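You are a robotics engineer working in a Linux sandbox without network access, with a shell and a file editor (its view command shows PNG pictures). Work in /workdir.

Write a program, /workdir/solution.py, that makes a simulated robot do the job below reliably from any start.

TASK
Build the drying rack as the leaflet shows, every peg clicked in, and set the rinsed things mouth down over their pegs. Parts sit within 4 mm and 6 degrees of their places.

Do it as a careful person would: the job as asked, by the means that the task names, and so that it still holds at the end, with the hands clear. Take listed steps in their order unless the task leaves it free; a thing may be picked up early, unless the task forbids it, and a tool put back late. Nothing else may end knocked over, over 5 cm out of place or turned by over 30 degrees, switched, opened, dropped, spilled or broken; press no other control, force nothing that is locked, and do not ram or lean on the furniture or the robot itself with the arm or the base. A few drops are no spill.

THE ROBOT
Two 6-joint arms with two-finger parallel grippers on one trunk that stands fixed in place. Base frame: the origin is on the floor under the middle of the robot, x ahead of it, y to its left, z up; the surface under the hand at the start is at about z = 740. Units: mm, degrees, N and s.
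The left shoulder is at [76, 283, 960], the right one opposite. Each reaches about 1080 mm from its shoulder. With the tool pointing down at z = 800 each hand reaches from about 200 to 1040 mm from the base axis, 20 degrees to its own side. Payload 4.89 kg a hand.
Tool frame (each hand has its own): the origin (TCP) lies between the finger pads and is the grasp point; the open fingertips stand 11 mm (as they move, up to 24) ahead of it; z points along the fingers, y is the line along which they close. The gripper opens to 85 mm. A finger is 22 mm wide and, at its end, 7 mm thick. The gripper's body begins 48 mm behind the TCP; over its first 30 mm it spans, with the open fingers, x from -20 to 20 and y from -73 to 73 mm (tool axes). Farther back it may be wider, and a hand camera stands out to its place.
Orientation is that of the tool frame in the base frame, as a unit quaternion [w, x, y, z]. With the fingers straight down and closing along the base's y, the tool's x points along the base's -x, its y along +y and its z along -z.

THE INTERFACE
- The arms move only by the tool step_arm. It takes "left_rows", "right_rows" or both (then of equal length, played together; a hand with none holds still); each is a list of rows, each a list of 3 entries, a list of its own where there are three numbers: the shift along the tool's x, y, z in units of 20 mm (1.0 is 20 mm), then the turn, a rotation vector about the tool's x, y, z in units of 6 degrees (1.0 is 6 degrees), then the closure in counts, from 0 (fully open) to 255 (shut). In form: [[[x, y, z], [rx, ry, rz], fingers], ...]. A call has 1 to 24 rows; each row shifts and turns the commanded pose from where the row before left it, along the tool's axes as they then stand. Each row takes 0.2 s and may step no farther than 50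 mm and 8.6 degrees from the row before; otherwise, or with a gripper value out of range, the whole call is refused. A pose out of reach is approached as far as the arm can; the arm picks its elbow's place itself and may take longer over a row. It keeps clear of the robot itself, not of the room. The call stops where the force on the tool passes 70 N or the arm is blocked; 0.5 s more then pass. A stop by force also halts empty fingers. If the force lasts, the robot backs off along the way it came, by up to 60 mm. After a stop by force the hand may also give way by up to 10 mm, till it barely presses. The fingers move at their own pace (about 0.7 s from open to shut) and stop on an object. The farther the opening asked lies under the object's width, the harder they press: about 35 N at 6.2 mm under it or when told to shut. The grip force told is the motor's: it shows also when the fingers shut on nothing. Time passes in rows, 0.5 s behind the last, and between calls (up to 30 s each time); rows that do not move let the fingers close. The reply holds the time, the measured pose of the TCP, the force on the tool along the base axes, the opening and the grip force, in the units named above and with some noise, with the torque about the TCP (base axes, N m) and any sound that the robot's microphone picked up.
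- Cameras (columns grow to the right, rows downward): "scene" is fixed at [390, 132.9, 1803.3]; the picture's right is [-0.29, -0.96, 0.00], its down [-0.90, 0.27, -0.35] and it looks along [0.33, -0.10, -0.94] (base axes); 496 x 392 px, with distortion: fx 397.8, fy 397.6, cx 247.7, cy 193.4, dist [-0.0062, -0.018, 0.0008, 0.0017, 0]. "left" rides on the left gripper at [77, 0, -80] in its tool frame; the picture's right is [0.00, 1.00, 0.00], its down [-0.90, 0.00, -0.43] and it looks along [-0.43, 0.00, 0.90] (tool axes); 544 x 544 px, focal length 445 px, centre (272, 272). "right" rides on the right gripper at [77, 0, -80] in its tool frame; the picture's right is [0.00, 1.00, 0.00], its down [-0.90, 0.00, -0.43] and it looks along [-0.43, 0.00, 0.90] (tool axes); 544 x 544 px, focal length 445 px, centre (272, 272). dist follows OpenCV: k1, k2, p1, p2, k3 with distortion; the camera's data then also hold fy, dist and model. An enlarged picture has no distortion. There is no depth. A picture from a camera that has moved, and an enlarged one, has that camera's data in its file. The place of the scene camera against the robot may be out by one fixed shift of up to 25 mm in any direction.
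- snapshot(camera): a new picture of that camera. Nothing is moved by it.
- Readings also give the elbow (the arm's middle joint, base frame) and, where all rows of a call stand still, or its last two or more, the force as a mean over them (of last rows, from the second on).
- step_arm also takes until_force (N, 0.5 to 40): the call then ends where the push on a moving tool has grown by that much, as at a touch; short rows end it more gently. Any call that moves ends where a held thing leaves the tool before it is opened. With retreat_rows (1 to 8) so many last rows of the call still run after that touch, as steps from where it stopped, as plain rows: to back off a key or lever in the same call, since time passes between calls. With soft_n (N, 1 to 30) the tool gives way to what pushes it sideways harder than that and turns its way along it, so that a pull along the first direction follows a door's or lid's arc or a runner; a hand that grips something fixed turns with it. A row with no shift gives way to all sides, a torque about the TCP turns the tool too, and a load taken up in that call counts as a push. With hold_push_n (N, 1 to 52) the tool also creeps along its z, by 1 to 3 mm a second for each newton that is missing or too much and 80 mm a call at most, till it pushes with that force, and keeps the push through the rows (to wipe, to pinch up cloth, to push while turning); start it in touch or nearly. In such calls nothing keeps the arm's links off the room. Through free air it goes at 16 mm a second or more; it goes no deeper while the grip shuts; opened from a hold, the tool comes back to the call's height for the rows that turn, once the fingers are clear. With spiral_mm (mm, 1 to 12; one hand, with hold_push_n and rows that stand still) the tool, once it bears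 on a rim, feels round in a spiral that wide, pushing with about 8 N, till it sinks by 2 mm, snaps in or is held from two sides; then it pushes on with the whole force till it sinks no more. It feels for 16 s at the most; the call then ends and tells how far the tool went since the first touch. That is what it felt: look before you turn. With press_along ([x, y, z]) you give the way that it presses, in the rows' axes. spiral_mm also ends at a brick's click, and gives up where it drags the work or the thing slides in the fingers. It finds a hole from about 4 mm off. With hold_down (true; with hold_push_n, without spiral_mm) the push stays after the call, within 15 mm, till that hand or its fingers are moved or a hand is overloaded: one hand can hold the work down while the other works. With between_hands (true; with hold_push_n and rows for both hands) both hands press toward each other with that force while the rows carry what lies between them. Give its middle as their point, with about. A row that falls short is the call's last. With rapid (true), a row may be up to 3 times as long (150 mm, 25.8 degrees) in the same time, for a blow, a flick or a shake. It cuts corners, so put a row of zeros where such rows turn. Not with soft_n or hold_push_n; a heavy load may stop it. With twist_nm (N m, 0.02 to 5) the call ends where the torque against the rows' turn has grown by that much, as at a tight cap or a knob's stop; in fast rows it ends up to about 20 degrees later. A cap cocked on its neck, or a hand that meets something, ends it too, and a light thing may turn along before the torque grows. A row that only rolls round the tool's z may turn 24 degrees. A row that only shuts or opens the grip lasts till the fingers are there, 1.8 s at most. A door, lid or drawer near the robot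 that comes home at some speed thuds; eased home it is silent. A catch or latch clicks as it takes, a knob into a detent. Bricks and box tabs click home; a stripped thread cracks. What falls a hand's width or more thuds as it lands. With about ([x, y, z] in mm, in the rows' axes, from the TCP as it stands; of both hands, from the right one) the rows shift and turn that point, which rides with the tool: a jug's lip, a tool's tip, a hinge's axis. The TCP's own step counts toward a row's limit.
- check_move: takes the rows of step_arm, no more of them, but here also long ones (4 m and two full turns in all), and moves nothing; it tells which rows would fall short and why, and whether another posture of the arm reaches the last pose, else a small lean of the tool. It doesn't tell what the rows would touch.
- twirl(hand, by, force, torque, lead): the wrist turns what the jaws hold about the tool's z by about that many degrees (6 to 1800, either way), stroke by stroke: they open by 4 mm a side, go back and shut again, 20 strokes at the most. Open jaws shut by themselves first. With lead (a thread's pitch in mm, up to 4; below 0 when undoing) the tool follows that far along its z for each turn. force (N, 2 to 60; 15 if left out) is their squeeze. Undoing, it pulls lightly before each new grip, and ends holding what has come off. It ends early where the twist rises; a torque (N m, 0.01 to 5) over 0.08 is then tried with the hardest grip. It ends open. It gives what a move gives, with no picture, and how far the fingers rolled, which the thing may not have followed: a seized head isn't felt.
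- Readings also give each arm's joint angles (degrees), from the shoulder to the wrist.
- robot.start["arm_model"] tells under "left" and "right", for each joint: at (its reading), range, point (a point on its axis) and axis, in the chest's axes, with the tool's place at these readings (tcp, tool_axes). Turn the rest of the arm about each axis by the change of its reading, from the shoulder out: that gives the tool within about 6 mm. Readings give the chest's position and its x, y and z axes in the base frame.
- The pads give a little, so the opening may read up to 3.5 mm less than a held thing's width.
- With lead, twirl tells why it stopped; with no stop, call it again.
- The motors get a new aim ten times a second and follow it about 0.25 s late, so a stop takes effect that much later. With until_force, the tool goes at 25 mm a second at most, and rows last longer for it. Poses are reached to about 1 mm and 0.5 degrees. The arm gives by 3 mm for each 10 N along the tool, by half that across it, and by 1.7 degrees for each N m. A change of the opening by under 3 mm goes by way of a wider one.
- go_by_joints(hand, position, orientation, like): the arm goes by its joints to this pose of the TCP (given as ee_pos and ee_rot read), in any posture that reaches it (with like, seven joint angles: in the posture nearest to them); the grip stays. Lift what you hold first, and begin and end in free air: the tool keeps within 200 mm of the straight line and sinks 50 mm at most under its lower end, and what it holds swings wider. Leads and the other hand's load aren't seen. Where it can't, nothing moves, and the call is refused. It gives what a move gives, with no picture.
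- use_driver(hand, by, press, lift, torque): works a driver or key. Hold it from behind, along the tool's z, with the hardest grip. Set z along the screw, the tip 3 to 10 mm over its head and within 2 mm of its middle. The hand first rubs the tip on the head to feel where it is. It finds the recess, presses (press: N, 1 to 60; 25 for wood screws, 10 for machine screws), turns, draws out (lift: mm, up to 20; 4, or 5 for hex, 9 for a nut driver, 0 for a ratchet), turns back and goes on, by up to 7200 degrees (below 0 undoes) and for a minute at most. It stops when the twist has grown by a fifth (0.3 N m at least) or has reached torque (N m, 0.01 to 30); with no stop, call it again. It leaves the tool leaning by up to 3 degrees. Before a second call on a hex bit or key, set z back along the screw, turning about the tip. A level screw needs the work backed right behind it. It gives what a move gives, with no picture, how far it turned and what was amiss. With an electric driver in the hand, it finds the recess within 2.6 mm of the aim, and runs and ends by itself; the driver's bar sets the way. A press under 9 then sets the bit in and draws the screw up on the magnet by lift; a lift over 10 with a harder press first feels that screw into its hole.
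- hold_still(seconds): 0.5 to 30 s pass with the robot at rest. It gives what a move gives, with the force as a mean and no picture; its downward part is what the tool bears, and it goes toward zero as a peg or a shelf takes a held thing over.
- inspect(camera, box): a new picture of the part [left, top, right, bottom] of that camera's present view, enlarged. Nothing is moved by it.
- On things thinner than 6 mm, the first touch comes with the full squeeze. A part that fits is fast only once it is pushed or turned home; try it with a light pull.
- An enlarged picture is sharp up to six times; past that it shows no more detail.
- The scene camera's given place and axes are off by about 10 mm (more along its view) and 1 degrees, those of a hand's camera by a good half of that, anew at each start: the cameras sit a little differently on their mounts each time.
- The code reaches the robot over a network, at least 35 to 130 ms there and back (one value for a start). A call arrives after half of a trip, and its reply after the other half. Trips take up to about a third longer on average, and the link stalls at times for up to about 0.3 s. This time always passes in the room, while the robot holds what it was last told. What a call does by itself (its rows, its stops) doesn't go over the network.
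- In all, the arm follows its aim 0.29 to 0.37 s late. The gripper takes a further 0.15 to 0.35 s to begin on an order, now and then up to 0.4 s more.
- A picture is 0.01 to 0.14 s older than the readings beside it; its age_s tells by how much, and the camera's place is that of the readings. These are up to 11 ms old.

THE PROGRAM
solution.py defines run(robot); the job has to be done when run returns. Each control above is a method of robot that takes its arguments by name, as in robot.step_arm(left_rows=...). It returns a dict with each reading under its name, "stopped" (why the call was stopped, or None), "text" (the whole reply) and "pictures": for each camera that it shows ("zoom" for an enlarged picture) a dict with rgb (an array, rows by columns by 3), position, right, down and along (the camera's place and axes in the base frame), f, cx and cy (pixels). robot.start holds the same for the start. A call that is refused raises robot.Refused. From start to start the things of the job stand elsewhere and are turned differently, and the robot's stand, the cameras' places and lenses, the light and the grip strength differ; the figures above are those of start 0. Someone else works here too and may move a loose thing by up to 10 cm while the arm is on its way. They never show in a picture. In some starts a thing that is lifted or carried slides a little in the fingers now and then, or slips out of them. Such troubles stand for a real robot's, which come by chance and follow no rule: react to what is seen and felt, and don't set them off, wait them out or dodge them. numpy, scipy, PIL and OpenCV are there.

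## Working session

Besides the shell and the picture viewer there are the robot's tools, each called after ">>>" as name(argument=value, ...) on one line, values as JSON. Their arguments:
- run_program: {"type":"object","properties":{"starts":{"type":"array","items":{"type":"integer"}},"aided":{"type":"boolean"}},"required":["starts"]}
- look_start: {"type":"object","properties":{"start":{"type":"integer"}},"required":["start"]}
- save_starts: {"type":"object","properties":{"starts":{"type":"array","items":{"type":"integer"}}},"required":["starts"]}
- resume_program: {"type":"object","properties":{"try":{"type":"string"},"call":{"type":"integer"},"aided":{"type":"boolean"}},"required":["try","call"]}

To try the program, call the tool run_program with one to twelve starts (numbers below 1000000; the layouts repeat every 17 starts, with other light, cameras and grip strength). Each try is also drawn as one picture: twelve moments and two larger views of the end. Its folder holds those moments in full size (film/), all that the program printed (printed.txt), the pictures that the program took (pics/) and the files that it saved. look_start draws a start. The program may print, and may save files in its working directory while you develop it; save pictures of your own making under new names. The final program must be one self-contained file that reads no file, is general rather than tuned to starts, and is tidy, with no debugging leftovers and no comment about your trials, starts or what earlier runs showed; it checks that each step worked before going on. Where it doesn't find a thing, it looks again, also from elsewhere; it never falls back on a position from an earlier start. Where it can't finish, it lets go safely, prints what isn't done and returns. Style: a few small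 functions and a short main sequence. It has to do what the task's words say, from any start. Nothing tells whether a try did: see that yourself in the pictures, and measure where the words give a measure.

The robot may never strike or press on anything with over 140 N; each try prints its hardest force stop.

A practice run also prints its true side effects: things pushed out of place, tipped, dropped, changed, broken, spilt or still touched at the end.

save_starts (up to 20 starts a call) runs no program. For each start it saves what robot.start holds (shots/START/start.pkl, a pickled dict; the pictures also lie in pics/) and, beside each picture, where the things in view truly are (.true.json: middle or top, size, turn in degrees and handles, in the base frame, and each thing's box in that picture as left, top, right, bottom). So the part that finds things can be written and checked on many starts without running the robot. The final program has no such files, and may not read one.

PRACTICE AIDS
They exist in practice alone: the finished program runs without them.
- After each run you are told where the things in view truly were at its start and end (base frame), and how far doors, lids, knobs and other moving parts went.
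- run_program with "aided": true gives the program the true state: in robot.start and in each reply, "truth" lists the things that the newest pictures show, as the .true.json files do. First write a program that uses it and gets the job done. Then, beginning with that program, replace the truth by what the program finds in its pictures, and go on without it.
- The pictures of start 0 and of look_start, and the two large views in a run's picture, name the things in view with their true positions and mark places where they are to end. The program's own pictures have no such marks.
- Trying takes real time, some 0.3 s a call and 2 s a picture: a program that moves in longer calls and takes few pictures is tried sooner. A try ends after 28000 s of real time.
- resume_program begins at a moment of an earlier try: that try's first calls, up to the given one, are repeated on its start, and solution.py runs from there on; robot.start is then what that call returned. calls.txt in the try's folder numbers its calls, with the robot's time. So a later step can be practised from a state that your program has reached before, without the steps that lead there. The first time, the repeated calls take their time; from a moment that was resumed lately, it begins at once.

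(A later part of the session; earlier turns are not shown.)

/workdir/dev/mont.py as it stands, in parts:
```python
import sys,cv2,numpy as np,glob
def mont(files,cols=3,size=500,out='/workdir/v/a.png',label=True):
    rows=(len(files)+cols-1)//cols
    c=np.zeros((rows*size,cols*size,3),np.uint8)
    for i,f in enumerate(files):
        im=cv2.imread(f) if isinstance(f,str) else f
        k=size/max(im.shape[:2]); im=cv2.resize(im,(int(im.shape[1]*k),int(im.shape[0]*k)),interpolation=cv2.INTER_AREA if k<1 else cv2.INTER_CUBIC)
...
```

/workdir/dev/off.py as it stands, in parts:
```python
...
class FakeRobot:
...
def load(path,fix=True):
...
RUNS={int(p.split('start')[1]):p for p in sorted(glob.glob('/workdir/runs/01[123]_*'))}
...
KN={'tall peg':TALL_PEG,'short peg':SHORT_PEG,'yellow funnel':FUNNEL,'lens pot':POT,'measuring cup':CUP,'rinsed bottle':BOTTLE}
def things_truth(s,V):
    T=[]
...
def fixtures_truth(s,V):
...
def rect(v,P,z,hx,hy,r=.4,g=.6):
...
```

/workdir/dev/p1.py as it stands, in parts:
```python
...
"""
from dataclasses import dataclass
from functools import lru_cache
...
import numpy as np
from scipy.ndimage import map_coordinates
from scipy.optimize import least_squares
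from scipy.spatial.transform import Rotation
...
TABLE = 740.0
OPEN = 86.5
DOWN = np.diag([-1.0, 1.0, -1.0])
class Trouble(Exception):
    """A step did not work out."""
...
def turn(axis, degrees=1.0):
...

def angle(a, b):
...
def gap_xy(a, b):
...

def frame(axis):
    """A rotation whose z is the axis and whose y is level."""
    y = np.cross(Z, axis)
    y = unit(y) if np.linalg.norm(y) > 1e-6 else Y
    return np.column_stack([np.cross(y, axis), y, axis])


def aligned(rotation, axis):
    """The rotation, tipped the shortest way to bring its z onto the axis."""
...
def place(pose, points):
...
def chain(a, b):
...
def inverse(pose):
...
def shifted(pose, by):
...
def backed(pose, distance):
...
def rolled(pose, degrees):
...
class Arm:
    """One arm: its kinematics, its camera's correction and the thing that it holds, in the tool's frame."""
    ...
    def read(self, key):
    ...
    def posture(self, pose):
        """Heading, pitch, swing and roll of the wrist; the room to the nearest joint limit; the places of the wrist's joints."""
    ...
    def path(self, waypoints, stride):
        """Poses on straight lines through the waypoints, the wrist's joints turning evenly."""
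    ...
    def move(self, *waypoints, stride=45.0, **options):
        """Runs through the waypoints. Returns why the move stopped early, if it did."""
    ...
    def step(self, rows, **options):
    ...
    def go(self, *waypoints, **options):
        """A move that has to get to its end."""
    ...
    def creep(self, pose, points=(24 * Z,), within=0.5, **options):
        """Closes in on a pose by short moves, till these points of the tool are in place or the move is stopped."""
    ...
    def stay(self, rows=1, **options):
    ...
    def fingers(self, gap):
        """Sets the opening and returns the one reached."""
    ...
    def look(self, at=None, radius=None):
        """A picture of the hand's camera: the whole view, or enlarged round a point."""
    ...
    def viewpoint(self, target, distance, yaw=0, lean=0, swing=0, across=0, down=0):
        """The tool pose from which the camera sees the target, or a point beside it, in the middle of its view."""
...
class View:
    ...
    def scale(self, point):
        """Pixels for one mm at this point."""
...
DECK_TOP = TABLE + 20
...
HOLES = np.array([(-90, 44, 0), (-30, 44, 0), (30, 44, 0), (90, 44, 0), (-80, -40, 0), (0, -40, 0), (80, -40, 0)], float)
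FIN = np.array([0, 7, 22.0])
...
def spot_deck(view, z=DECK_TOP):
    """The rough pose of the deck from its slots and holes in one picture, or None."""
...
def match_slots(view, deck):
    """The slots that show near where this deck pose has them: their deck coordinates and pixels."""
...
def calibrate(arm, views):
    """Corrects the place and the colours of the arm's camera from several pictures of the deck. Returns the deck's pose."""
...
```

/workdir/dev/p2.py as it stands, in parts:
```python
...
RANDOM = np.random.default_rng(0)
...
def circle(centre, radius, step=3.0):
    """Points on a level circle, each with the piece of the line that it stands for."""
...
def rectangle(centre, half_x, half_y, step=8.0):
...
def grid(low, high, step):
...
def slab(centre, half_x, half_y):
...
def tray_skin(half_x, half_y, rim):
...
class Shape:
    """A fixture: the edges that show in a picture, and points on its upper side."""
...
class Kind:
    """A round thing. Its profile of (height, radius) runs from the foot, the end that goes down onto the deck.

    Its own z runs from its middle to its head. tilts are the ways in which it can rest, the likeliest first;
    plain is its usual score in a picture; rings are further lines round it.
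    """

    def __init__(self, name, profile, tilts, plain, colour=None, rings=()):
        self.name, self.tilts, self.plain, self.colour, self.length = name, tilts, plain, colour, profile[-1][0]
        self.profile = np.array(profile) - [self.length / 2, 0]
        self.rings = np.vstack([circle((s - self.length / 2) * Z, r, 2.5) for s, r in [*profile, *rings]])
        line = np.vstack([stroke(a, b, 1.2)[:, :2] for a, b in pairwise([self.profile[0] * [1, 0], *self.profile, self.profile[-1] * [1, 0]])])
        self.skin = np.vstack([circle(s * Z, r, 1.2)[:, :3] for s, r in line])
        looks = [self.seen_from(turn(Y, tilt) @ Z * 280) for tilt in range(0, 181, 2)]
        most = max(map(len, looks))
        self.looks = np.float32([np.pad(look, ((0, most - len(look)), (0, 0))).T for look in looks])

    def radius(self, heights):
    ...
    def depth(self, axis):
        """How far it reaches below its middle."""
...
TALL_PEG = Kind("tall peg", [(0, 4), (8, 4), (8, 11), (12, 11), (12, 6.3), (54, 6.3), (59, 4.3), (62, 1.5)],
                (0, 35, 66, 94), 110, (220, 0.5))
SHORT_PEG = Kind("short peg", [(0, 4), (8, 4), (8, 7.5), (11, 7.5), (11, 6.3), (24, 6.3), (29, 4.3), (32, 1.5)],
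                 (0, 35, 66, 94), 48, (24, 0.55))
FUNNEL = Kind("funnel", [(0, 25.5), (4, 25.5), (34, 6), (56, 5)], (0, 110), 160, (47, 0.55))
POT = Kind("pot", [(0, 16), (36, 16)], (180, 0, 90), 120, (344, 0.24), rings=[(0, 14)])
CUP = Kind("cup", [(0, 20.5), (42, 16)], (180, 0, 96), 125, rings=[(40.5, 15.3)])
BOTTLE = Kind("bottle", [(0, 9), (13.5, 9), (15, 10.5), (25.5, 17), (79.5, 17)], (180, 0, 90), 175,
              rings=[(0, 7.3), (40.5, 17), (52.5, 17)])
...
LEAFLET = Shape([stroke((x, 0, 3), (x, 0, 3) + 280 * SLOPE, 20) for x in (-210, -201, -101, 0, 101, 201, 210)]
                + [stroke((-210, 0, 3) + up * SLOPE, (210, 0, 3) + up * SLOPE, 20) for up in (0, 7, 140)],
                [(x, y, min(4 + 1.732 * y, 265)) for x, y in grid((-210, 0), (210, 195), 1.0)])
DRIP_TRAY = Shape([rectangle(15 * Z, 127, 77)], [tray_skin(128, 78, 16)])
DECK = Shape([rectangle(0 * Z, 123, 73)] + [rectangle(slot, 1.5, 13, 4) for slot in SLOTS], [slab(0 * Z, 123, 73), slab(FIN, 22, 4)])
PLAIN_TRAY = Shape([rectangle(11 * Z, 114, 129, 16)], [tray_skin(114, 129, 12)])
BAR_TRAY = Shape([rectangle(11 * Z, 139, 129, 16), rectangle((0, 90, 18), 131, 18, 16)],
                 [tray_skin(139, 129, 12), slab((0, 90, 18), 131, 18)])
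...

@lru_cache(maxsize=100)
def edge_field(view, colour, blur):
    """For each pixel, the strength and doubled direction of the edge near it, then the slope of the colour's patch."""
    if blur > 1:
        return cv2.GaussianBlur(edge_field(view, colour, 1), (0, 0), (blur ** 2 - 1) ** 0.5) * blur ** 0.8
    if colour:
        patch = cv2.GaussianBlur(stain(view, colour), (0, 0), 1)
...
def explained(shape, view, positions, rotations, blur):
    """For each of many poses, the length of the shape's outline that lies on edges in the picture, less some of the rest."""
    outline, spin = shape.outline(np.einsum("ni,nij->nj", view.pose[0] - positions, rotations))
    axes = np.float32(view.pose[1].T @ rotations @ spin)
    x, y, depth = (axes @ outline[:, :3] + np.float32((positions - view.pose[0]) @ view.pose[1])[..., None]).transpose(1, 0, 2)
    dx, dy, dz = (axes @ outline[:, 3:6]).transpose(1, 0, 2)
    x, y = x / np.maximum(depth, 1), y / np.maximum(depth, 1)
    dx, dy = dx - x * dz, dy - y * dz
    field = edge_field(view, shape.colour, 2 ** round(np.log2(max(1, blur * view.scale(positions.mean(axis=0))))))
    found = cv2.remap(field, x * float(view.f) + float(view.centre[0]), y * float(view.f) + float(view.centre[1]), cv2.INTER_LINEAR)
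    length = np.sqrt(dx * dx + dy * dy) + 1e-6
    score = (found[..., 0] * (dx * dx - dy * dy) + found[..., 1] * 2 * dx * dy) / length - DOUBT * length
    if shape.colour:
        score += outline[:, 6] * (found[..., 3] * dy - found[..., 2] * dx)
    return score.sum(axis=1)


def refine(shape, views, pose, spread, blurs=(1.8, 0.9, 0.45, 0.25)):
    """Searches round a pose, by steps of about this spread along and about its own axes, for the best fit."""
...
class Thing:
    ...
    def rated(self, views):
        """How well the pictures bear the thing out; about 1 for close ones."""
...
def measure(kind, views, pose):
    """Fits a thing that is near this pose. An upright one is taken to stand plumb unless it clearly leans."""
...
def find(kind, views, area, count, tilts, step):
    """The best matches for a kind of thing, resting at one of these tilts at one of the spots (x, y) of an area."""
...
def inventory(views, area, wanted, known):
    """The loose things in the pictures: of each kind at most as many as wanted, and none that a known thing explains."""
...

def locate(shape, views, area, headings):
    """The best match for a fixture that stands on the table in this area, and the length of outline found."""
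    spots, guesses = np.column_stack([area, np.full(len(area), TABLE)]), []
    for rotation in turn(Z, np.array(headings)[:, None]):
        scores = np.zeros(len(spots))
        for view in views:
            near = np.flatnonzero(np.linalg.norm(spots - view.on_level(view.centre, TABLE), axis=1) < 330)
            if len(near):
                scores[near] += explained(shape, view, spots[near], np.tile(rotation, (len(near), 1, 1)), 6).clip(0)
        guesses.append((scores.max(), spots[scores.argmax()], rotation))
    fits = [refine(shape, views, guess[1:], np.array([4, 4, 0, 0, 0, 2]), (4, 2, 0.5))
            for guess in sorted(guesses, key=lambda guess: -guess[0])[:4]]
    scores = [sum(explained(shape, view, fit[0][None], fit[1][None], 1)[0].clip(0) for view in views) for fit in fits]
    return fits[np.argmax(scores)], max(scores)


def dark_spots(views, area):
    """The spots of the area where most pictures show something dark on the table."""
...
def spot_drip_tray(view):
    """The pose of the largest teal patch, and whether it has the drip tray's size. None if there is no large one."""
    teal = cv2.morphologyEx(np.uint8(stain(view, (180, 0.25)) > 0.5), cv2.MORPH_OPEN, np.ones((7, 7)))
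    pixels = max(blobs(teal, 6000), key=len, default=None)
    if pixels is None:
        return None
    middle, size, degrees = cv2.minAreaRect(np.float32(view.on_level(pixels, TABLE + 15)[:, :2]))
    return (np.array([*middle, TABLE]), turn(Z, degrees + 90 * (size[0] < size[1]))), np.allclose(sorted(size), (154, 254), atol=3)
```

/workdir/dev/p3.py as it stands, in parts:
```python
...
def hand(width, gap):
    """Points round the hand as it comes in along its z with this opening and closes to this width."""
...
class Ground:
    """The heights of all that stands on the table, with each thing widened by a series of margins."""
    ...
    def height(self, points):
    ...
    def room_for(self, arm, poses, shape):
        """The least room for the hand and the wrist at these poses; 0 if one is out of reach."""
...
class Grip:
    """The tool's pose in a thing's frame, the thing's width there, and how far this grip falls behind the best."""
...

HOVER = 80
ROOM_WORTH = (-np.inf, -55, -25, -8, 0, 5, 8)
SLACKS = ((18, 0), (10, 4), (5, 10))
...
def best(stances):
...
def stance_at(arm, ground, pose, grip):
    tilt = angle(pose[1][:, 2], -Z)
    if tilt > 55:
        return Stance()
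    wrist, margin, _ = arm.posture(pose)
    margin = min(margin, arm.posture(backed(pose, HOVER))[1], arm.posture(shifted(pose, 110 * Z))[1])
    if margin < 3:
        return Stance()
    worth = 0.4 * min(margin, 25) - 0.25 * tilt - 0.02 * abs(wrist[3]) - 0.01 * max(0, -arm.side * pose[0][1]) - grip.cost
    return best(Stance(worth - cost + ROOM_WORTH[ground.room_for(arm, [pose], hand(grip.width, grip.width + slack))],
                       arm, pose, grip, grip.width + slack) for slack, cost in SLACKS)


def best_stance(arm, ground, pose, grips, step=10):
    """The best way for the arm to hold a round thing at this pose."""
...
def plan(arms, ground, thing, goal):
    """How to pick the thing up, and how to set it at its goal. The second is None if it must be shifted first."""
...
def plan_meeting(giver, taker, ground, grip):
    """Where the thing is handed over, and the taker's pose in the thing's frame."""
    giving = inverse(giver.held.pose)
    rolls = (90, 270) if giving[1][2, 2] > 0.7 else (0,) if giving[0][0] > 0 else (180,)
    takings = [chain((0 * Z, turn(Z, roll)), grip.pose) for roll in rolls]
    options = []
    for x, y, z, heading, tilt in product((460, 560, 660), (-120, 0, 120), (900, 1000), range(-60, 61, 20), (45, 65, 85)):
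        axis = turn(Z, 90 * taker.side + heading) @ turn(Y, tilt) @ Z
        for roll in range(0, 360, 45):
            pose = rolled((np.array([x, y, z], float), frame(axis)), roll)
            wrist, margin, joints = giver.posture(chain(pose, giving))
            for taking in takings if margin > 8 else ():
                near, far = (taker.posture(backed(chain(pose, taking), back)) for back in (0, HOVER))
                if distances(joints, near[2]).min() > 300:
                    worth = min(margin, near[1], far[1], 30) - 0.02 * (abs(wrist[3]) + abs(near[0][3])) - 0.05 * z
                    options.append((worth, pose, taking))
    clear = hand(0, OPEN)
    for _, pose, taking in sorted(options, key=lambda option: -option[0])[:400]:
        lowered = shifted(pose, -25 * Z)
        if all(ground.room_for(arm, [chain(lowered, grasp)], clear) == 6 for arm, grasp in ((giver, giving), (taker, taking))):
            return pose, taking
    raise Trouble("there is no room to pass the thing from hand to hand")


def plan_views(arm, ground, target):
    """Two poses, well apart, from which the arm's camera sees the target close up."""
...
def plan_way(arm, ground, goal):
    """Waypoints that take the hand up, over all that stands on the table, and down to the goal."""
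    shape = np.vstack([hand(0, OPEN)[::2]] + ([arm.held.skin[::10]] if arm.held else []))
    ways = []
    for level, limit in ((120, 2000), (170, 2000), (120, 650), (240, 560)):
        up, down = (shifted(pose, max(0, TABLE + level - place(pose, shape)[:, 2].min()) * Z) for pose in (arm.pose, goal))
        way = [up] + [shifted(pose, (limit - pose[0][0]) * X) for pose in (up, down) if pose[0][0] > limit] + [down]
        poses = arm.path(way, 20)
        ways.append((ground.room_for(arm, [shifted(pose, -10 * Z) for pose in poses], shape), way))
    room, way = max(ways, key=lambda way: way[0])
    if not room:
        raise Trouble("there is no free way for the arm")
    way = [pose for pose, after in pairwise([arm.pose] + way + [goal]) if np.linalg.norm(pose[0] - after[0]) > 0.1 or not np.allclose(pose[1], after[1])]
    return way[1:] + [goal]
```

```bash
cd /workdir; python - <<'E'
s=open('dev/p3.py').read()
a=s.index('    way = [pose for pose, after')
s=s[:a]+'    return way + [goal]\n'
s=s.replace('shifted(pose, 110 * Z)','shifted(pose, LIFT * Z)').replace('HOVER = 80\n','HOVER, LIFT = 80, 125\n')
s=s.replace('''    clear = hand(0, OPEN)
''','').replace("[chain(lowered, grasp)], clear)","[chain(lowered, grasp)], hand(0, OPEN))")
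s+='''

def plan_rest(arm, ground):
    """A pose in which the arm can leave what it holds on a free patch of the table."""
    kind = arm.held.kind
    spots = np.pad(grid((420, -300), (620, 300), 20), ((0, 0), (0, 1)))
    rings = np.vstack([circle(0 * Z, radius, 6)[:, :3] for radius in range(5, 110, 5)])
    free = [np.linalg.norm(rings[ground.height(spot + rings) > TABLE], axis=1).min(initial=110) for spot in spots]
    spot = spots[np.argmax(free - 0.03 * abs(spots[:, 1] - 100 * arm.side))]
    grip, stances = Grip(inverse(arm.held.pose), float(arm.read("finger_gap")) // 1, 0), []
    for tilt, heading in product(kind.rests, range(0, 360, 45)):
        axis = turn(Z, heading) @ turn(Y, tilt) @ Z
        stances.append(best_stance(arm, ground, (spot + (TABLE + 3 + kind.depth(axis)) * Z, frame(axis)), [grip]))
    if best(stances).worth == -np.inf:
        raise Trouble(f"there is no room to put the {kind.name} down")
    return best(stances)
'''
open('dev/p3.py','w').write(s)

s=open('dev/p2.py').read()
s=s.replace('''    Its own z runs from its middle to its head. tilts are the ways in which it can rest, the likeliest first;
    plain is its usual score in a picture; rings are further lines round it.
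    """

    def __init__(self, name, profile, tilts, plain, colour=None, rings=()):
        self.name, self.tilts, self.plain, self.colour, self.length = name, tilts, plain, colour, profile[-1][0]
''','''    Its own z runs from its middle to its head. rests are the tilts at which it stays put, the likeliest first, and leans
    those at which it may be propped up. plain is its usual score in a close picture, colour its hue and least saturation
    (None for glass), and rings are further lines round it.
    """

    def __init__(self, name, profile, rests, plain, colour=None, leans=(), rings=()):
        self.name, self.rests, self.tilts, self.plain, self.colour = name, rests, rests + leans, plain, colour
        self.length = profile[-1][0]
''')
s=s.replace("(0, 35, 66, 94), 110, (220, 0.5))","(0, 95), 110, (220, 0.5), leans=(35, 66))").replace("(0, 35, 66, 94), 48, (24, 0.55))","(0, 95), 48, (24, 0.55), leans=(35, 66))")
s=s.replace('''@lru_cache(maxsize=100)
def edge_field(view, colour, blur):
    """For each pixel, the strength and doubled direction of the edge near it, then the slope of the colour's patch."""
    if blur > 1:
        return cv2.GaussianBlur(edge_field(view, colour, 1), (0, 0), (blur ** 2 - 1) ** 0.5) * blur ** 0.8
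''','''@lru_cache(maxsize=160)
def edge_field(view, colour, shrink):
    """For each pixel, the strength and doubled direction of the edge near it, then the slope of the colour's patch."""
    if shrink > 1:
        return cv2.GaussianBlur(edge_field(view, colour, shrink // 2), (0, 0), 1.7)[::2, ::2] * 1.75
''')
s=s.replace('''    field = edge_field(view, shape.colour, 2 ** round(np.log2(max(1, blur * view.scale(positions.mean(axis=0))))))
    found = cv2.remap(field, x * float(view.f) + float(view.centre[0]), y * float(view.f) + float(view.centre[1]), cv2.INTER_LINEAR)
''','''    shrink = 2 ** round(np.log2(np.clip(blur * view.scale(positions.mean(axis=0)), 1, 32)))
    f, cx, cy = np.float32([view.f, *view.centre]) / shrink
    found = cv2.remap(edge_field(view, shape.colour, shrink), x * f + cx, y * f + cy, cv2.INTER_LINEAR)
''')
s=s.replace('''def locate(shape, views, area, headings):
    """The best match for a fixture that stands on the table in this area, and the length of outline found."""
    spots, guesses = np.column_stack([area, np.full(len(area), TABLE)]), []
''','''def locate(shape, views, area, headings, z=TABLE):
    """The pose of a fixture that stands level in this area."""
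    spots, guesses = np.column_stack([area, np.full(len(area), z)]), []
    if not len(area):
        raise Trouble("a tray does not show")
''')
s=s.replace('''    scores = [sum(explained(shape, view, fit[0][None], fit[1][None], 1)[0].clip(0) for view in views) for fit in fits]
    return fits[np.argmax(scores)], max(scores)
''','''    return max(fits, key=lambda fit: sum(explained(shape, view, fit[0][None], fit[1][None], 1)[0].clip(0) for view in views))
''')
s=s.replace("np.allclose(sorted(size), (154, 254), atol=3)","np.allclose(sorted(size), (156, 256), atol=4)")
s=s.replace("DRIP_TRAY = Shape([rectangle(15 * Z, 127, 77)], [tray_skin(128, 78, 16)])\n","")
s=s.replace("[slab(0 * Z, 123, 73), slab(FIN, 22, 4)])","\n             [slab(0 * Z, 123, 73), slab(FIN, 22, 4), slab(-4 * Z, 129, 79)])").replace("SLOTS], \n","SLOTS],\n")
open('dev/p2.py','w').write(s)
E
cat > dev/p4.py <<'E'


# ---------------------------------------------------------------- the table as it is known

JOBS = [*product([TALL_PEG], range(4)), *product([SHORT_PEG], range(4, 7)), *product([BOTTLE], range(4)), (CUP, 4), (FUNNEL, 5), (POT, 6)]
PEGS = (TALL_PEG, SHORT_PEG)
FOOT_OVER_DECK = {TALL_PEG: -8, SHORT_PEG: -8, BOTTLE: 4, CUP: 0, FUNNEL: 0, POT: 0}
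WAY_IN = {TALL_PEG: 8, SHORT_PEG: 8, BOTTLE: 50, CUP: 24, FUNNEL: 24, POT: 24}


class Bench:
    """The arms, the fixtures with their poses, the loose things and the jobs (kind, hole) that are done."""

    def __init__(self, robot):
        self.arms = Arm(robot, "left"), Arm(robot, "right")
        self.deck, self.deck_home, self.fixtures, self.loose, self.done = None, None, {}, [], []

    def other(self, arm):
        return self.arms[arm is self.arms[0]]

    def nearest_arm(self, point):
        return self.arms[int(point[1] < -60)]

    def goal(self, job):
        kind, hole = job
        return chain(self.deck, (HOLES[hole] + (FOOT_OVER_DECK[kind] + kind.length / 2) * Z, np.eye(3)))

    def racked(self):
        return [Thing(job[0], self.goal(job)) for job in self.done]

    def ground(self, without=None):
        skins = [place(pose, shape.skin) for shape, pose in {**self.fixtures, DECK: self.deck}.items()]
        return Ground(skins + [thing.skin for thing in self.loose + self.racked() if thing is not without])

    def travel(self, arm, goal):
        arm.go(*plan_way(arm, self.ground(), goal))

    def park(self, arm):
        goal = np.array([430, 540 * arm.side, 1050.0]), DOWN
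        if np.linalg.norm(arm.pose[0] - goal[0]) > 10:
            arm.gap = arm.gap if arm.held else OPEN
            self.travel(arm, goal) if self.fixtures else arm.go((np.append(arm.pose[0][:2], 1050), arm.pose[1]), goal)

    def use(self, arm):
        """Makes way for this arm."""
        self.park(self.other(arm))
        return arm


def look_down(arm, x, y):
    """A picture from high up near this place, never from quite the same spot twice."""
    arm.gap = OPEN
    pose = np.array([x, y, 1060]) + RANDOM.uniform(-20, 20, 3) * [1, 1, 0], DOWN
    arm.go(pose, pose)
    return arm.look()


def survey(bench):
    """Looks the whole table over and notes where everything is."""
    views = []
    for arm, lanes in zip(bench.arms[::-1], ((-110, -270, -430, -590), (500, 330, 160, -10))):
        bench.park(bench.use(arm)) if arm.pose[0][2] < 1030 else bench.use(arm)
        views += [look_down(arm, x, y) for i, x in enumerate((400, 570, 740)) for y in lanes[::(-1) ** i]]
    bench.deck = locate(DECK, views, grid(bench.deck[0] - 120, bench.deck[0] + 120, 8), heading(bench.deck) + np.arange(-40, 41, 4), DECK_TOP)
    dark = dark_spots(views, grid((400, -600), (950, 600), 10))
    bar_tray = locate(BAR_TRAY, views, dark, range(0, 360, 5))
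    bench.fixtures = {BAR_TRAY: bar_tray,
                      PLAIN_TRAY: locate(PLAIN_TRAY, views, dark[np.linalg.norm(dark - bar_tray[0][:2], axis=1) > 230], range(0, 180, 5)),
                      LEAFLET: locate(LEAFLET, views, grid((600, -500), (1050, 500), 12), range(-114, -65, 4))}
    area = grid((290, -700), (1060, 620), 4)
    across_leaflet, behind_leaflet, _ = place(inverse(bench.fixtures[LEAFLET]), np.pad(area, ((0, 0), (0, 1)))).T
    wanted = {kind: sum(job[0] is kind and job not in bench.done for job in JOBS) for kind in (*PEGS, FUNNEL, POT, BOTTLE, CUP)}
    bench.loose = inventory(views, area[(abs(across_leaflet) > 210) | (behind_leaflet < 0)], wanted, bench.racked())
    for thing in [thing for thing in bench.loose if not thing.kind.colour and (thing.axis[2] > -0.99 or thing.rated(views) < 0.33)]:
        with suppress(Trouble):
            examine(bench, thing)


def close_views(bench, arm, point):
    views = []
    for pose in plan_views(bench.use(arm), bench.ground(), point):
        arm.gap = OPEN
        bench.travel(arm, pose)
        views.append(arm.look(point, 60))
    return views


def examine(bench, thing):
    """Measures a loose thing from close up and returns the pictures. A thing that is not there is struck off."""
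    kind, point = thing.kind, thing.pose[0]
    views = close_views(bench, bench.nearest_arm(point), point)
    others = [other for other in bench.loose + bench.racked() if other is not thing]
    for found in find(kind, views, grid(point - 18, point + 18, 3), 1, kind.tilts, 3):
        if found.rated(views) > 0.5 and all(np.linalg.norm(found.pose[0] - other.pose[0]) > 10 for other in others if other.kind is kind):
            thing.pose = found.pose
            return views
    bench.loose.remove(thing)
    raise Trouble(f"the {kind.name} is not where it was seen")


# ---------------------------------------------------------------- the deck into the drip tray

CALIBRATION_VIEWS = ((250, -70, 30, 25, 70, -30), (300, -70, -15, 0, -70, -30), (250, -35, -15, -25, -70, 70),
                     (300, 35, -15, 25, -70, 70), (250, 70, -15, 25, 70, 70), (300, 70, 30, -25, 0, 70))


def sight_deck(arm):
    for x, y in ((540, 280), (540, 60), (420, 420), (700, 420), (700, 200), (420, -100), (640, -100)):
        if deck := spot_deck(look_down(arm, x, y)):
            return deck
    raise Trouble("the deck does not show")


def walk_round_deck(arm, point):
    """Calibrates the arm's camera on the deck at this point, and returns the deck's pose."""
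    views, arm.gap = [], OPEN
    for setting in CALIBRATION_VIEWS:
        pose = arm.viewpoint(point, *setting)
        if arm.posture(pose)[1] > 0 and not arm.move(pose, pose):
            views.append(arm.look())
    arm.go(shifted(arm.pose, (1040 - arm.pose[0][2]) * Z))
    return calibrate(arm, views)


def sight_drip_tray(arm):
    """The drip tray's pose, measured from straight above, or None if it does not show whole."""
    for x, y in ((540, -20), (420, -160), (640, -160), (440, 150)):
        found = spot_drip_tray(look_down(arm, x, y))
        for _ in range(2):
            if found and not arm.move(*[arm.viewpoint(found[0][0], 375, lean=20)] * 2):
                above, found = found[0][0], spot_drip_tray(arm.look())
                if found and found[1] and gap_xy(above, found[0][0]) < 20:
                    return found[0]
    return None


def carry_deck(arm, deck, goal):
    """Takes the deck by its fin and lowers it at the goal till it touches."""
    grip = max((rolled((FIN + 6 * Z, DOWN), roll) for roll in (0, 180)),
               key=lambda grip: min(arm.posture(chain(pose, grip))[1] - 0.01 * abs(arm.posture(chain(pose, grip))[0][3]) for pose in (deck, goal)))
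    grasp, seat, ends = chain(deck, grip), chain(goal, grip), ((-120, 0, 30), (120, 0, 30))
    arm.go(*[shifted(grasp, 170 * Z)] * 2)
    seen = spot_deck(arm.look(), deck[0][2])
    if not seen or gap_xy(seen[0], deck[0]) > 5:
        raise Trouble("the deck has been moved")
    arm.gap = 35
    arm.go(backed(grasp, 50))
    arm.go(backed(grasp, 8), until_force=10)
    arm.creep(grasp, ends, 0.7, until_force=6)
    close(arm, 8)
    arm.go(shifted(grasp, 20 * Z), stride=8)
    arm.go(shifted(grasp, LIFT * Z), shifted(seat, LIFT * Z), shifted(seat, 30 * Z), stride=25)
    arm.creep(shifted(seat, 19 * Z), ends, 0.7, until_force=4)
    arm.creep(shifted(seat, 12 * Z), ends, 0.7, until_force=4)
    arm.creep(shifted(seat, -4 * Z), ends, 0.7, until_force=5)
    let_go(arm, 35)


def seat_deck(bench):
    left, right = bench.arms
    deck = walk_round_deck(bench.use(left), sight_deck(left)[0])
    bench.deck_home = bench.deck_home or deck
    tray = sight_drip_tray(left)
    if not tray:
        if gap_xy(deck[0], bench.deck_home[0]) > 30:
            carry_deck(left, deck, bench.deck_home)
        raise Trouble("the drip tray does not show whole")
    goal = rolled(shifted(tray, (DECK_TOP - TABLE) * Z), 0 if tray[1][:, 1] @ (X + Y) > 0 else 180)
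    carry_deck(left, deck, goal)
    deck = walk_round_deck(bench.use(right), goal[0])
    if abs(deck[0][2] - DECK_TOP) > 1.4 or angle(deck[1][:, 2], Z) > 0.9 or gap_xy(deck[0], goal[0]) > 6:
        raise Trouble("the deck does not sit in the tray")
    bench.deck = np.append(deck[0][:2], DECK_TOP), aligned(deck[1], Z)


def follow_deck(bench, view):
    """Keeps the deck's pose up to date: the rack may creep as parts go in."""
    if len(match_slots(view, bench.deck)[0]) < 3:
        raise Trouble("the rack is not where it was")
    bench.deck = refine(DECK, [view], bench.deck, np.array([1, 1, 0, 0, 0, 0.4]), (0.9, 0.45, 0.25))


# ---------------------------------------------------------------- handling things

def close(arm, width):
    if abs(arm.fingers(0) - width) > 4.5:
        raise Trouble("the fingers did not close on the thing")


def let_go(arm, gap):
    arm.fingers(gap)
    arm.held = None
    arm.go(backed(arm.pose, 12), stride=6)
    arm.go(backed(arm.pose, HOVER - 12), stride=25)


def take(arm, thing, grip):
    """Closes in from the hover on a thing whose pose has the roll of this grip."""
    grasp = chain(thing.pose, grip.pose)
    arm.go(backed(grasp, 8), until_force=8)
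    arm.creep(grasp, until_force=5)
    arm.held = Thing(thing.kind, (place(inverse(arm.pose), thing.pose[0]) * [1, 0, 1], grip.pose[1].T))
    close(arm, grip.width)


def pick(bench, thing, stance, views):
    """Takes a last look at the thing from just above it, and grips it."""
    arm = bench.use(stance.arm)
    arm.gap = stance.gap
    bench.travel(arm, backed(stance.pose, HOVER))
    view = arm.look(thing.pose[0], 50)
    seen = measure(thing.kind, views + [view], chain(stance.pose, inverse(stance.grip.pose)))
    bench.loose.remove(thing)
    if seen.rated([view, view]) < 0.3:
        raise Trouble(f"the {thing.kind.name} has been moved")
    take(arm, seen, stance.grip)
    return arm


def check_hold(arm, *watchers):
    """Sees that the thing is still in the hand, and measures where it has slid to."""
    kind, pose = arm.held.kind, chain(arm.pose, arm.held.pose)
    views = [watcher.look(pose[0], 50) for watcher in (arm, *watchers)]
    views *= 3 - len(views)
    fits = [Thing(kind, refine(kind, views, shifted(pose, -slide * Z), np.array([1.5, 0.1, 2, 0.1, 3, 0]))) for slide in (0, 6)]
    seen = max(fits, key=lambda fit: fit.rated(views))
    if arm.read("finger_gap") < 4 or seen.rated(views) < 0.2:
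        raise Trouble(f"the {kind.name} is not in the hand as it should be")
    if watchers or seen.rated(views) > 1.3 * Thing(kind, pose).rated(views):
        arm.held.pose = chain(inverse(arm.pose), seen.pose)


def hand_over(bench, giver, taker, grip):
    meeting, roll = plan_meeting(giver, taker, bench.ground(), grip)
    bench.travel(giver, chain(meeting, inverse(giver.held.pose)))
    taker.gap = grip.width + 20
    bench.travel(taker, backed(chain(rolled(meeting, roll), grip.pose), HOVER))
    check_hold(giver, taker)
    take(taker, Thing(giver.held.kind, rolled(chain(giver.pose, giver.held.pose), roll)), grip)
    let_go(giver, giver.read("finger_gap") + 20)
    check_hold(taker, giver)
    bench.park(giver)


def put_down(bench, arm):
    """Leaves what the arm holds on a free patch of the table."""
    stance = plan_rest(arm, bench.ground())
    bench.travel(bench.use(arm), shifted(stance.pose, 25 * Z))
    arm.creep(shifted(stance.pose, -6 * Z), until_force=2.5)
    bench.loose.append(Thing(arm.held.kind, chain(arm.pose, arm.held.pose)))
    let_go(arm, stance.gap)


def press_peg(arm, seat):
    """Pushes the held peg down till it clicks, feeling round for the hole if it stands on the deck."""
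    down = (-Z @ arm.pose[1]).tolist()
    for options in ({"hold_push_n": 16}, {"hold_push_n": 22, "spiral_mm": 3}, {"hold_push_n": 32}):
        arm.stay(10, press_along=down, **options)
        if "snap" in arm.reply["text"]:
            return
    if arm.pose[0][2] > seat[0][2] + 6:
        raise Trouble("the peg does not find its hole")


def lower_onto_peg(arm, seat, foot):
    if arm.creep(shifted(seat, -2 * Z), [foot], 1, until_force=3) and arm.pose[0][2] > seat[0][2] + 12:
        arm.stay(5, hold_push_n=5, spiral_mm=5, press_along=(-Z @ arm.pose[1]).tolist())
    if arm.pose[0][2] > seat[0][2] + 12:
        raise Trouble(f"the {arm.held.kind.name} does not go over its peg")


def set_on_rack(bench, arm, job, stance):
    kind = job[0]
    on_deck = chain(inverse(bench.deck), chain(stance.pose, inverse(stance.grip.pose)))
    bench.travel(arm, shifted(stance.pose, LIFT * Z))
    follow_deck(bench, arm.look())
    check_hold(arm)
    seat, foot = chain(chain(bench.deck, on_deck), inverse(arm.held.pose)), place(arm.held.pose, -kind.length / 2 * Z)
    arm.go(shifted(seat, (WAY_IN[kind] + 12) * Z), stride=25)
    arm.creep(shifted(seat, (WAY_IN[kind] + 3) * Z), [foot], 0.4, until_force=4)
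    press_peg(arm, seat) if kind in PEGS else lower_onto_peg(arm, seat, foot)
    let_go(arm, stance.gap)


def verify(bench, arm, job):
    """Looks whether the thing of a job sits in its place."""
    goal = bench.goal(job)
    views = close_views(bench, arm, goal[0])
    seen = measure(job[0], views, goal)
    if seen.rated(views) < 0.3 or np.linalg.norm(seen.pose[0] - goal[0]) > 3 or angle(seen.axis, Z) > 5:
        bench.done.remove(job)
        raise Trouble(f"the {job[0].name} does not sit in its place")


def install(bench, job):
    """Fetches a thing of the job's kind, turns it foot down and sets it in its place."""
    kind, goal = job[0], bench.goal(job)
    for _ in range(3):
        things = [thing for thing in bench.loose if thing.kind is kind]
        if not things:
            raise Trouble(f"no loose {kind.name} shows")
        thing = max(things, key=lambda thing: abs(thing.axis[2]) + (gap_xy(thing.pose[0], goal[0]) < 20) - thing.pose[0][0] / 1e4)
        views = examine(bench, thing)
        taking, setting = plan(bench.arms, bench.ground(without=thing), thing, goal)
        arm = pick(bench, thing, taking, views)
        if kind in PEGS and gap_xy(thing.pose[0], goal[0]) < 3 and thing.bottom < DECK_TOP - 2:
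            press_peg(arm, arm.pose)
            let_go(arm, taking.gap)
            break
        arm.go(shifted(arm.pose, 30 * Z), stride=10)
        if setting:
            if setting.arm is not arm:
                hand_over(bench, arm, setting.arm, setting.grip)
            set_on_rack(bench, arm := setting.arm, job, setting)
            break
        put_down(bench, arm)
    else:
        raise Trouble(f"the {kind.name} cannot be gripped so that it can be set")
    bench.done.append(job)
    verify(bench, arm, job)


def free_hands(bench):
    """Puts down what is still held, and takes both hands out of the way."""
    for arm in bench.arms:
        firm = arm.held and arm.gap == 0 and arm.read("finger_gap") > 4
        if not firm or bench.other(arm).held:
            with suppress(Trouble):
                let_go(arm, min(OPEN, arm.read("finger_gap") + 14)) if arm.gap < OPEN else None
    for arm in bench.arms:
        if arm.held:
            put_down(bench, arm)
    for arm in bench.arms:
        bench.park(arm)


def persist(bench, step, *arguments, tries=4):
    """Does a step. After a trouble it frees the hands, looks at the table anew and tries again."""
    for left in reversed(range(tries)):
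        try:
            if left < tries - 1:
                free_hands(bench)
                if step is install:
                    survey(bench)
            return step(bench, *arguments)
        except Trouble as trouble:
            print(f"Trouble: {trouble}.")
            if not left:
                raise


def run(robot):
    bench = Bench(robot)
    try:
        persist(bench, seat_deck)
        persist(bench, survey)
        for job in JOBS:
            persist(bench, install, job)
    except (Trouble, robot.Refused) as trouble:
        missing = ["deck"] * (not bench.deck) + [job[0].name for job in JOBS if job not in bench.done]
        print(f"Gave up: {trouble}. Not done: {', '.join(missing)}.")
    with suppress(Trouble, robot.Refused):
        free_hands(bench)
E
python - <<'E'
s=open('/workdir/dev/p3.py').read()
s=s.replace('''    """Where the thing is handed over, and the taker's pose in the thing's frame."""''','''    """The thing's pose for the handover, and how far round it from the giver the taker grips."""''')
s=s.replace('''    takings = [chain((0 * Z, turn(Z, roll)), grip.pose) for roll in rolls]
''','')
s=s.replace('''        for roll in range(0, 360, 45):
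            pose = rolled((np.array([x, y, z], float), frame(axis)), roll)
''','''        for spin in range(0, 360, 45):
            pose = rolled((np.array([x, y, z], float), frame(axis)), spin)
''')
s=s.replace('''            for taking in takings if margin > 8 else ():
                near, far = (taker.posture(backed(chain(pose, taking), back)) for back in (0, HOVER))
''','''            for roll in rolls if margin > 8 else ():
                near, far = (taker.posture(backed(chain(rolled(pose, roll), grip.pose), back)) for back in (0, HOVER))
''').replace("options.append((worth, pose, taking))","options.append((worth, pose, roll))")
s=s.replace('''    for _, pose, taking in sorted(options, key=lambda option: -option[0])[:400]:
        lowered = shifted(pose, -25 * Z)
        if all(ground.room_for(arm, [chain(lowered, grasp)], hand(0, OPEN)) == 6 for arm, grasp in ((giver, giving), (taker, taking))):
            return pose, taking
''','''    for _, pose, roll in sorted(options, key=lambda option: -option[0]):
        grasps = {giver: chain(pose, giving), taker: chain(rolled(pose, roll), grip.pose)}
        if all(ground.room_for(arm, [shifted(backed(grasp, back), -25 * Z) for back in (0, HOVER)], hand(0, OPEN)) == 6
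               for arm, grasp in grasps.items()):
            return pose, roll
''')
s=s.replace("heading, tilt in product((460","bearing, tilt in product((460").replace("90 * taker.side + heading","90 * taker.side + bearing").replace("for tilt, heading in product(kind.rests","for tilt, bearing in product(kind.rests").replace("axis = turn(Z, heading) @ turn(Y, tilt) @ Z\n        stances","axis = turn(Z, bearing) @ turn(Y, tilt) @ Z\n        stances")
open('/workdir/dev/p3.py','w').write(s)
s=open('/workdir/dev/p1.py').read()
s=s.replace('''def frame(axis):''','''def yaw_of(pose):
    return np.degrees(np.arctan2(pose[1][1, 0], pose[1][0, 0]))


def frame(axis):''').replace("from dataclasses","from contextlib import suppress\nfrom dataclasses").replace("from scipy.ndimage import map_coordinates\n","")
open('/workdir/dev/p1.py','w').write(s)
s=open('/workdir/dev/p4.py').read().replace("heading(bench.deck)","yaw_of(bench.deck)")
open('/workdir/dev/p4.py','w').write(s)
E
cat > /tmp/e.py <<'E'
exec(open('/workdir/dev/off.py').read())
import time
cv2.setNumThreads(1)
area=grid((300,-700),(1060,620),4)
for s in map(int,sys.argv[1:]):
    fn=f'/tmp/bench{s}.pkl'
    st,V=load(RUNS[s]); b=Bench(FakeRobot(st))
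    if not os.path.exists(fn):
        S=[v for v in V if v.tag=='survey']; F=fixtures_truth(s,V); t=F['drip tray']
        deck=(np.array(t['centre'][:2]+[760.]),turn(Z,t['yaw'])); dark=dark_spots(S,grid((400,-600),(950,600),10)); bar=locate(BAR_TRAY,S,dark,range(0,360,5))
        fx=[bar,locate(PLAIN_TRAY,S,dark[np.linalg.norm(dark-bar[0][:2],axis=1)>230],range(0,180,5)),locate(LEAFLET,S,grid((600,-500),(1050,500),12),range(-114,-65,4))]
        th=[]; C=[v for v in V if isinstance(v.tag,tuple)]
        for t in things_truth(s,V):
            k=KN[t['name']]; c=np.array(t['centre'])
            if t['tilt']<20: th.append((t['name'],(c,frame(Z if k.rests[0]==0 else -Z))))
            else:
                vs=[v for v in C if v.tag[1]['name']==t['name'] and gap_xy(v.tag[1]['centre'],c)<8] or S
                f=find(k,vs,grid(c-6,c+6,3),1,k.tilts,3)[0]; th.append((t['name'],(c,f.pose[1])))
        pickle.dump((deck,fx,th),open(fn,'wb'))
    b.deck,fx,th=pickle.load(open(fn,'rb')); b.fixtures=dict(zip((BAR_TRAY,PLAIN_TRAY,LEAFLET),fx)); b.loose=[Thing(KN[n],p) for n,p in th]
    out=f'{s}: '; t0=time.time()
    for job in JOBS:
        c=[t for t in b.loose if t.kind is job[0]]
        if c:
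            thing=max(c,key=lambda t:abs(t.axis[2])-t.pose[0][0]/1e4); g=b.ground(thing)
            try:
                plan_views(b.nearest_arm(thing.pose[0]),g,thing.pose[0])
                a,p=plan(b.arms,g,thing,b.goal(job))
                out+=f"{job[0].name[0]}{a.arm.name[0].upper()}{a.worth:.0f}"+(f"{p.arm.name[0].upper()}{p.worth:.0f}" if p else f"SHIFT(w{a.grip.width} t{angle(a.pose[1][:,2],-Z):.0f})")+' '
            except Trouble as e: out+=f'[{e} {thing.pose[0]}] '
            b.loose.remove(thing)
        b.done.append(job)
    print(out,f'{time.time()-t0:.0f}s',flush=True)
E
(python /tmp/e.py 17 18 19 20 21 22 23 25 > /tmp/o1 2>&1 & python /tmp/e.py 26 27 28 29 30 31 32 33 > /tmp/o2 2>&1; wait); cat /tmp/o1 /tmp/o2
```

```text
17: tL18L18 tL18L18 tR18R18 tL18L16 sL18L18 sL18L18 sL18L17 bR12L18 bR15L17 bR18L17 bR18L14 cR18L15 fR18R18 pR18L14  7s
18: tL18L18 tL18L17 tL10SHIFT(w12.5 t20) tL-7R18 sL18L18 sL9L17 sL1L9 bR18L18 bR12L17 bL16R17 bR18L15 cR18L15 fR18R18 pR18L13  7s
19: tL18L18 tL16L17 tL10L9 tL-8SHIFT(w62 t5) sR18R18 sL18L17 [there is no room to grip the short peg [928. 149. 756.]] bR18L18 bR18L16 bR18L9 bR18L6 cR18L15 fR10R18 pL17R15  7s
20: tL18L18 tL18L17 tL18L17 tL18L16 sL18L18 sL7L9 sL10SHIFT(w14 t3) bL15R18 bR17L17 bR18L16 bR18L15 cR17L15 fL15L17 pR18L13  7s
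21: tL18L17 tL18L17 tL17L17 tL18L17 sL18L16 sR18R18 sL18L16 bR17L17 bR18L17 bR18L17 bR18L17 cR15L13 fR8R10 pR18L13  7s
22: tL18L18 tL18L18 tL18L18 tL18L17 sL18L18 sL18L18 sL8SHIFT(w14 t3) bR17L18 bR18L17 bR18L17 bR17L17 cL15R14 fL18L18 pL16R15  8s
23: tL18L18 tL18L18 tL18L17 tL13R18 sL18L18 sL18L18 sL18L17 bR18L18 bR18L17 bR18L17 bR18L16 cR18L15 fR13R18 pL15R15  6s
25: tL18L18 tL18L17 tL18L17 tL9R18 sL10L18 sL14L17 sL18L16 bL16R18 bR18L17 bR18L16 bR18L15 cR18L15 fR15R18 pR18L13  7s
26: tL18L18 tL18L18 tL18L17 tL14R18 sR15R18 sL18L18 sL-27SHIFT(w32 t4) bL15R17 bR18L17 bR18L17 bR17L14 cR18L15 fR17R18 pL18R15  8s
27: tL18L18 tL18L17 tL18L17 tL18L16 sL18L18 sL17L17 [there is no room to grip the short peg [766. 320. 751.]] bR17L18 bR18L17 bR18L16 bR18L15 cR18L15 fL16L17 pL17R15  7s
28: tR18R17 tL8L10 tL13R18 tL8R18 sL18L18 sL18L18 sL10L17 bR15L18 bR18L17 bR18L14 bR10L9 cR18L15 fR18R18 pR18L14  6s
29: tR17R18 tL18L12 tL7L8 tL10L1 sR18R18 sL18L16 sL17L8 bR11L17 bR18L10 bR18L8 bR3SHIFT(w33.5 t15) cR14L14 fR16R18 pR11L4  6s
30: tL18L18 tL18L18 tL18L18 tL14R18 sL18L18 sL18L18 sL13SHIFT(w14 t4) bL17R17 bL15R17 bR18L17 bL4SHIFT(w33.5 t24) cR18L15 fR14R18 pR18L14  8s
31: tR18R18 tL18L17 tL15L17 tL-77SHIFT(w62 t8) sL5L8 sL-18SHIFT(w14 t22) sL17SHIFT(w14 t3) bR13L17 bR18L17 bR18L17 bR-1L17 cR18L13 fR18R18 pL16R14  9s
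32: tL18L18 tL18L18 tL18L17 tL18L16 sL18L18 sL17L18 [there is no room to grip the short peg [663. 104. 747.]] bR18L18 bR18L17 bR18L17 bR18L14 cR18L15 fR18R18 pL18R15  8s
33: tL18L18 tR18R18 tL18L17 tL18L16 sL18L18 sL7L9 sL17R18 bL15R18 bR18L17 bR18L16 bR17L15 cR18L15 fR18R18 pL16R15  7s
```

```bash
cd /workdir; cat >> dev/off.py <<'E'
def bench_of(s):
    b=Bench(FakeRobot(pickle.load(open(f'/workdir/shots/{s}/start.pkl','rb'))))
    b.deck,fx,th=pickle.load(open(f'/tmp/bench{s}.pkl','rb')); b.fixtures=dict(zip((BAR_TRAY,PLAIN_TRAY,LEAFLET),fx)); b.loose=[Thing(KN[n],p) for n,p in th]
    return b
E
cat > /tmp/a.py <<'E'
exec(open('/workdir/dev/off.py').read())
ims=[]
for s,p in ((32,(663,104)),(27,(766,320)),(31,(853,93)),(18,None)):
    b=bench_of(s); t=min(b.loose,key=lambda t:gap_xy(t.pose[0],p) if p else abs(t.axis[2]-.35)); g=b.ground()
    print(s,t.pose[0],t.axis,place(inverse(b.fixtures[BAR_TRAY]),t.pose[0]),t.axis@b.fixtures[BAR_TRAY][1])
    i,j=(t.pose[0][:2]-g.CORNER).astype(int); m=g.maps[0][i-60:i+60,j-60:j+60]
    ims.append(cv2.applyColorMap(np.uint8(np.clip((m-740)*8,0,255)),cv2.COLORMAP_JET))
    st,V=load(RUNS[s]); C=[v for v in V if isinstance(v.tag,tuple) and gap_xy(v.tag[1]['centre'],t.pose[0])<8]
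    ims.append(rect(C[0],(t.pose[0],turn(Z,90)),t.pose[0][2]+3,60,60,.25)[:,:][::1,::1])
mont(ims,4,420)
E
python /tmp/a.py
```

```text
32 [663. 104. 747.] [-0.98 -0.18 -0.06] [162.11  18.59   7.  ] [ 0.35 -0.93 -0.06]
27 [766. 320. 751.] [-0.32 -0.94 -0.11] [-95.69 114.93  11.  ] [ 0.98 -0.15 -0.11]
31 [852.  93. 747.] [ 0.2   0.97 -0.12] [ 35.5  178.02   7.  ] [-0.99 -0.02 -0.12]
18 [766. 321. 765.] [-0.9   0.27  0.34] [-128.37  107.25   25.  ] [-0.07 -0.94  0.34]
```

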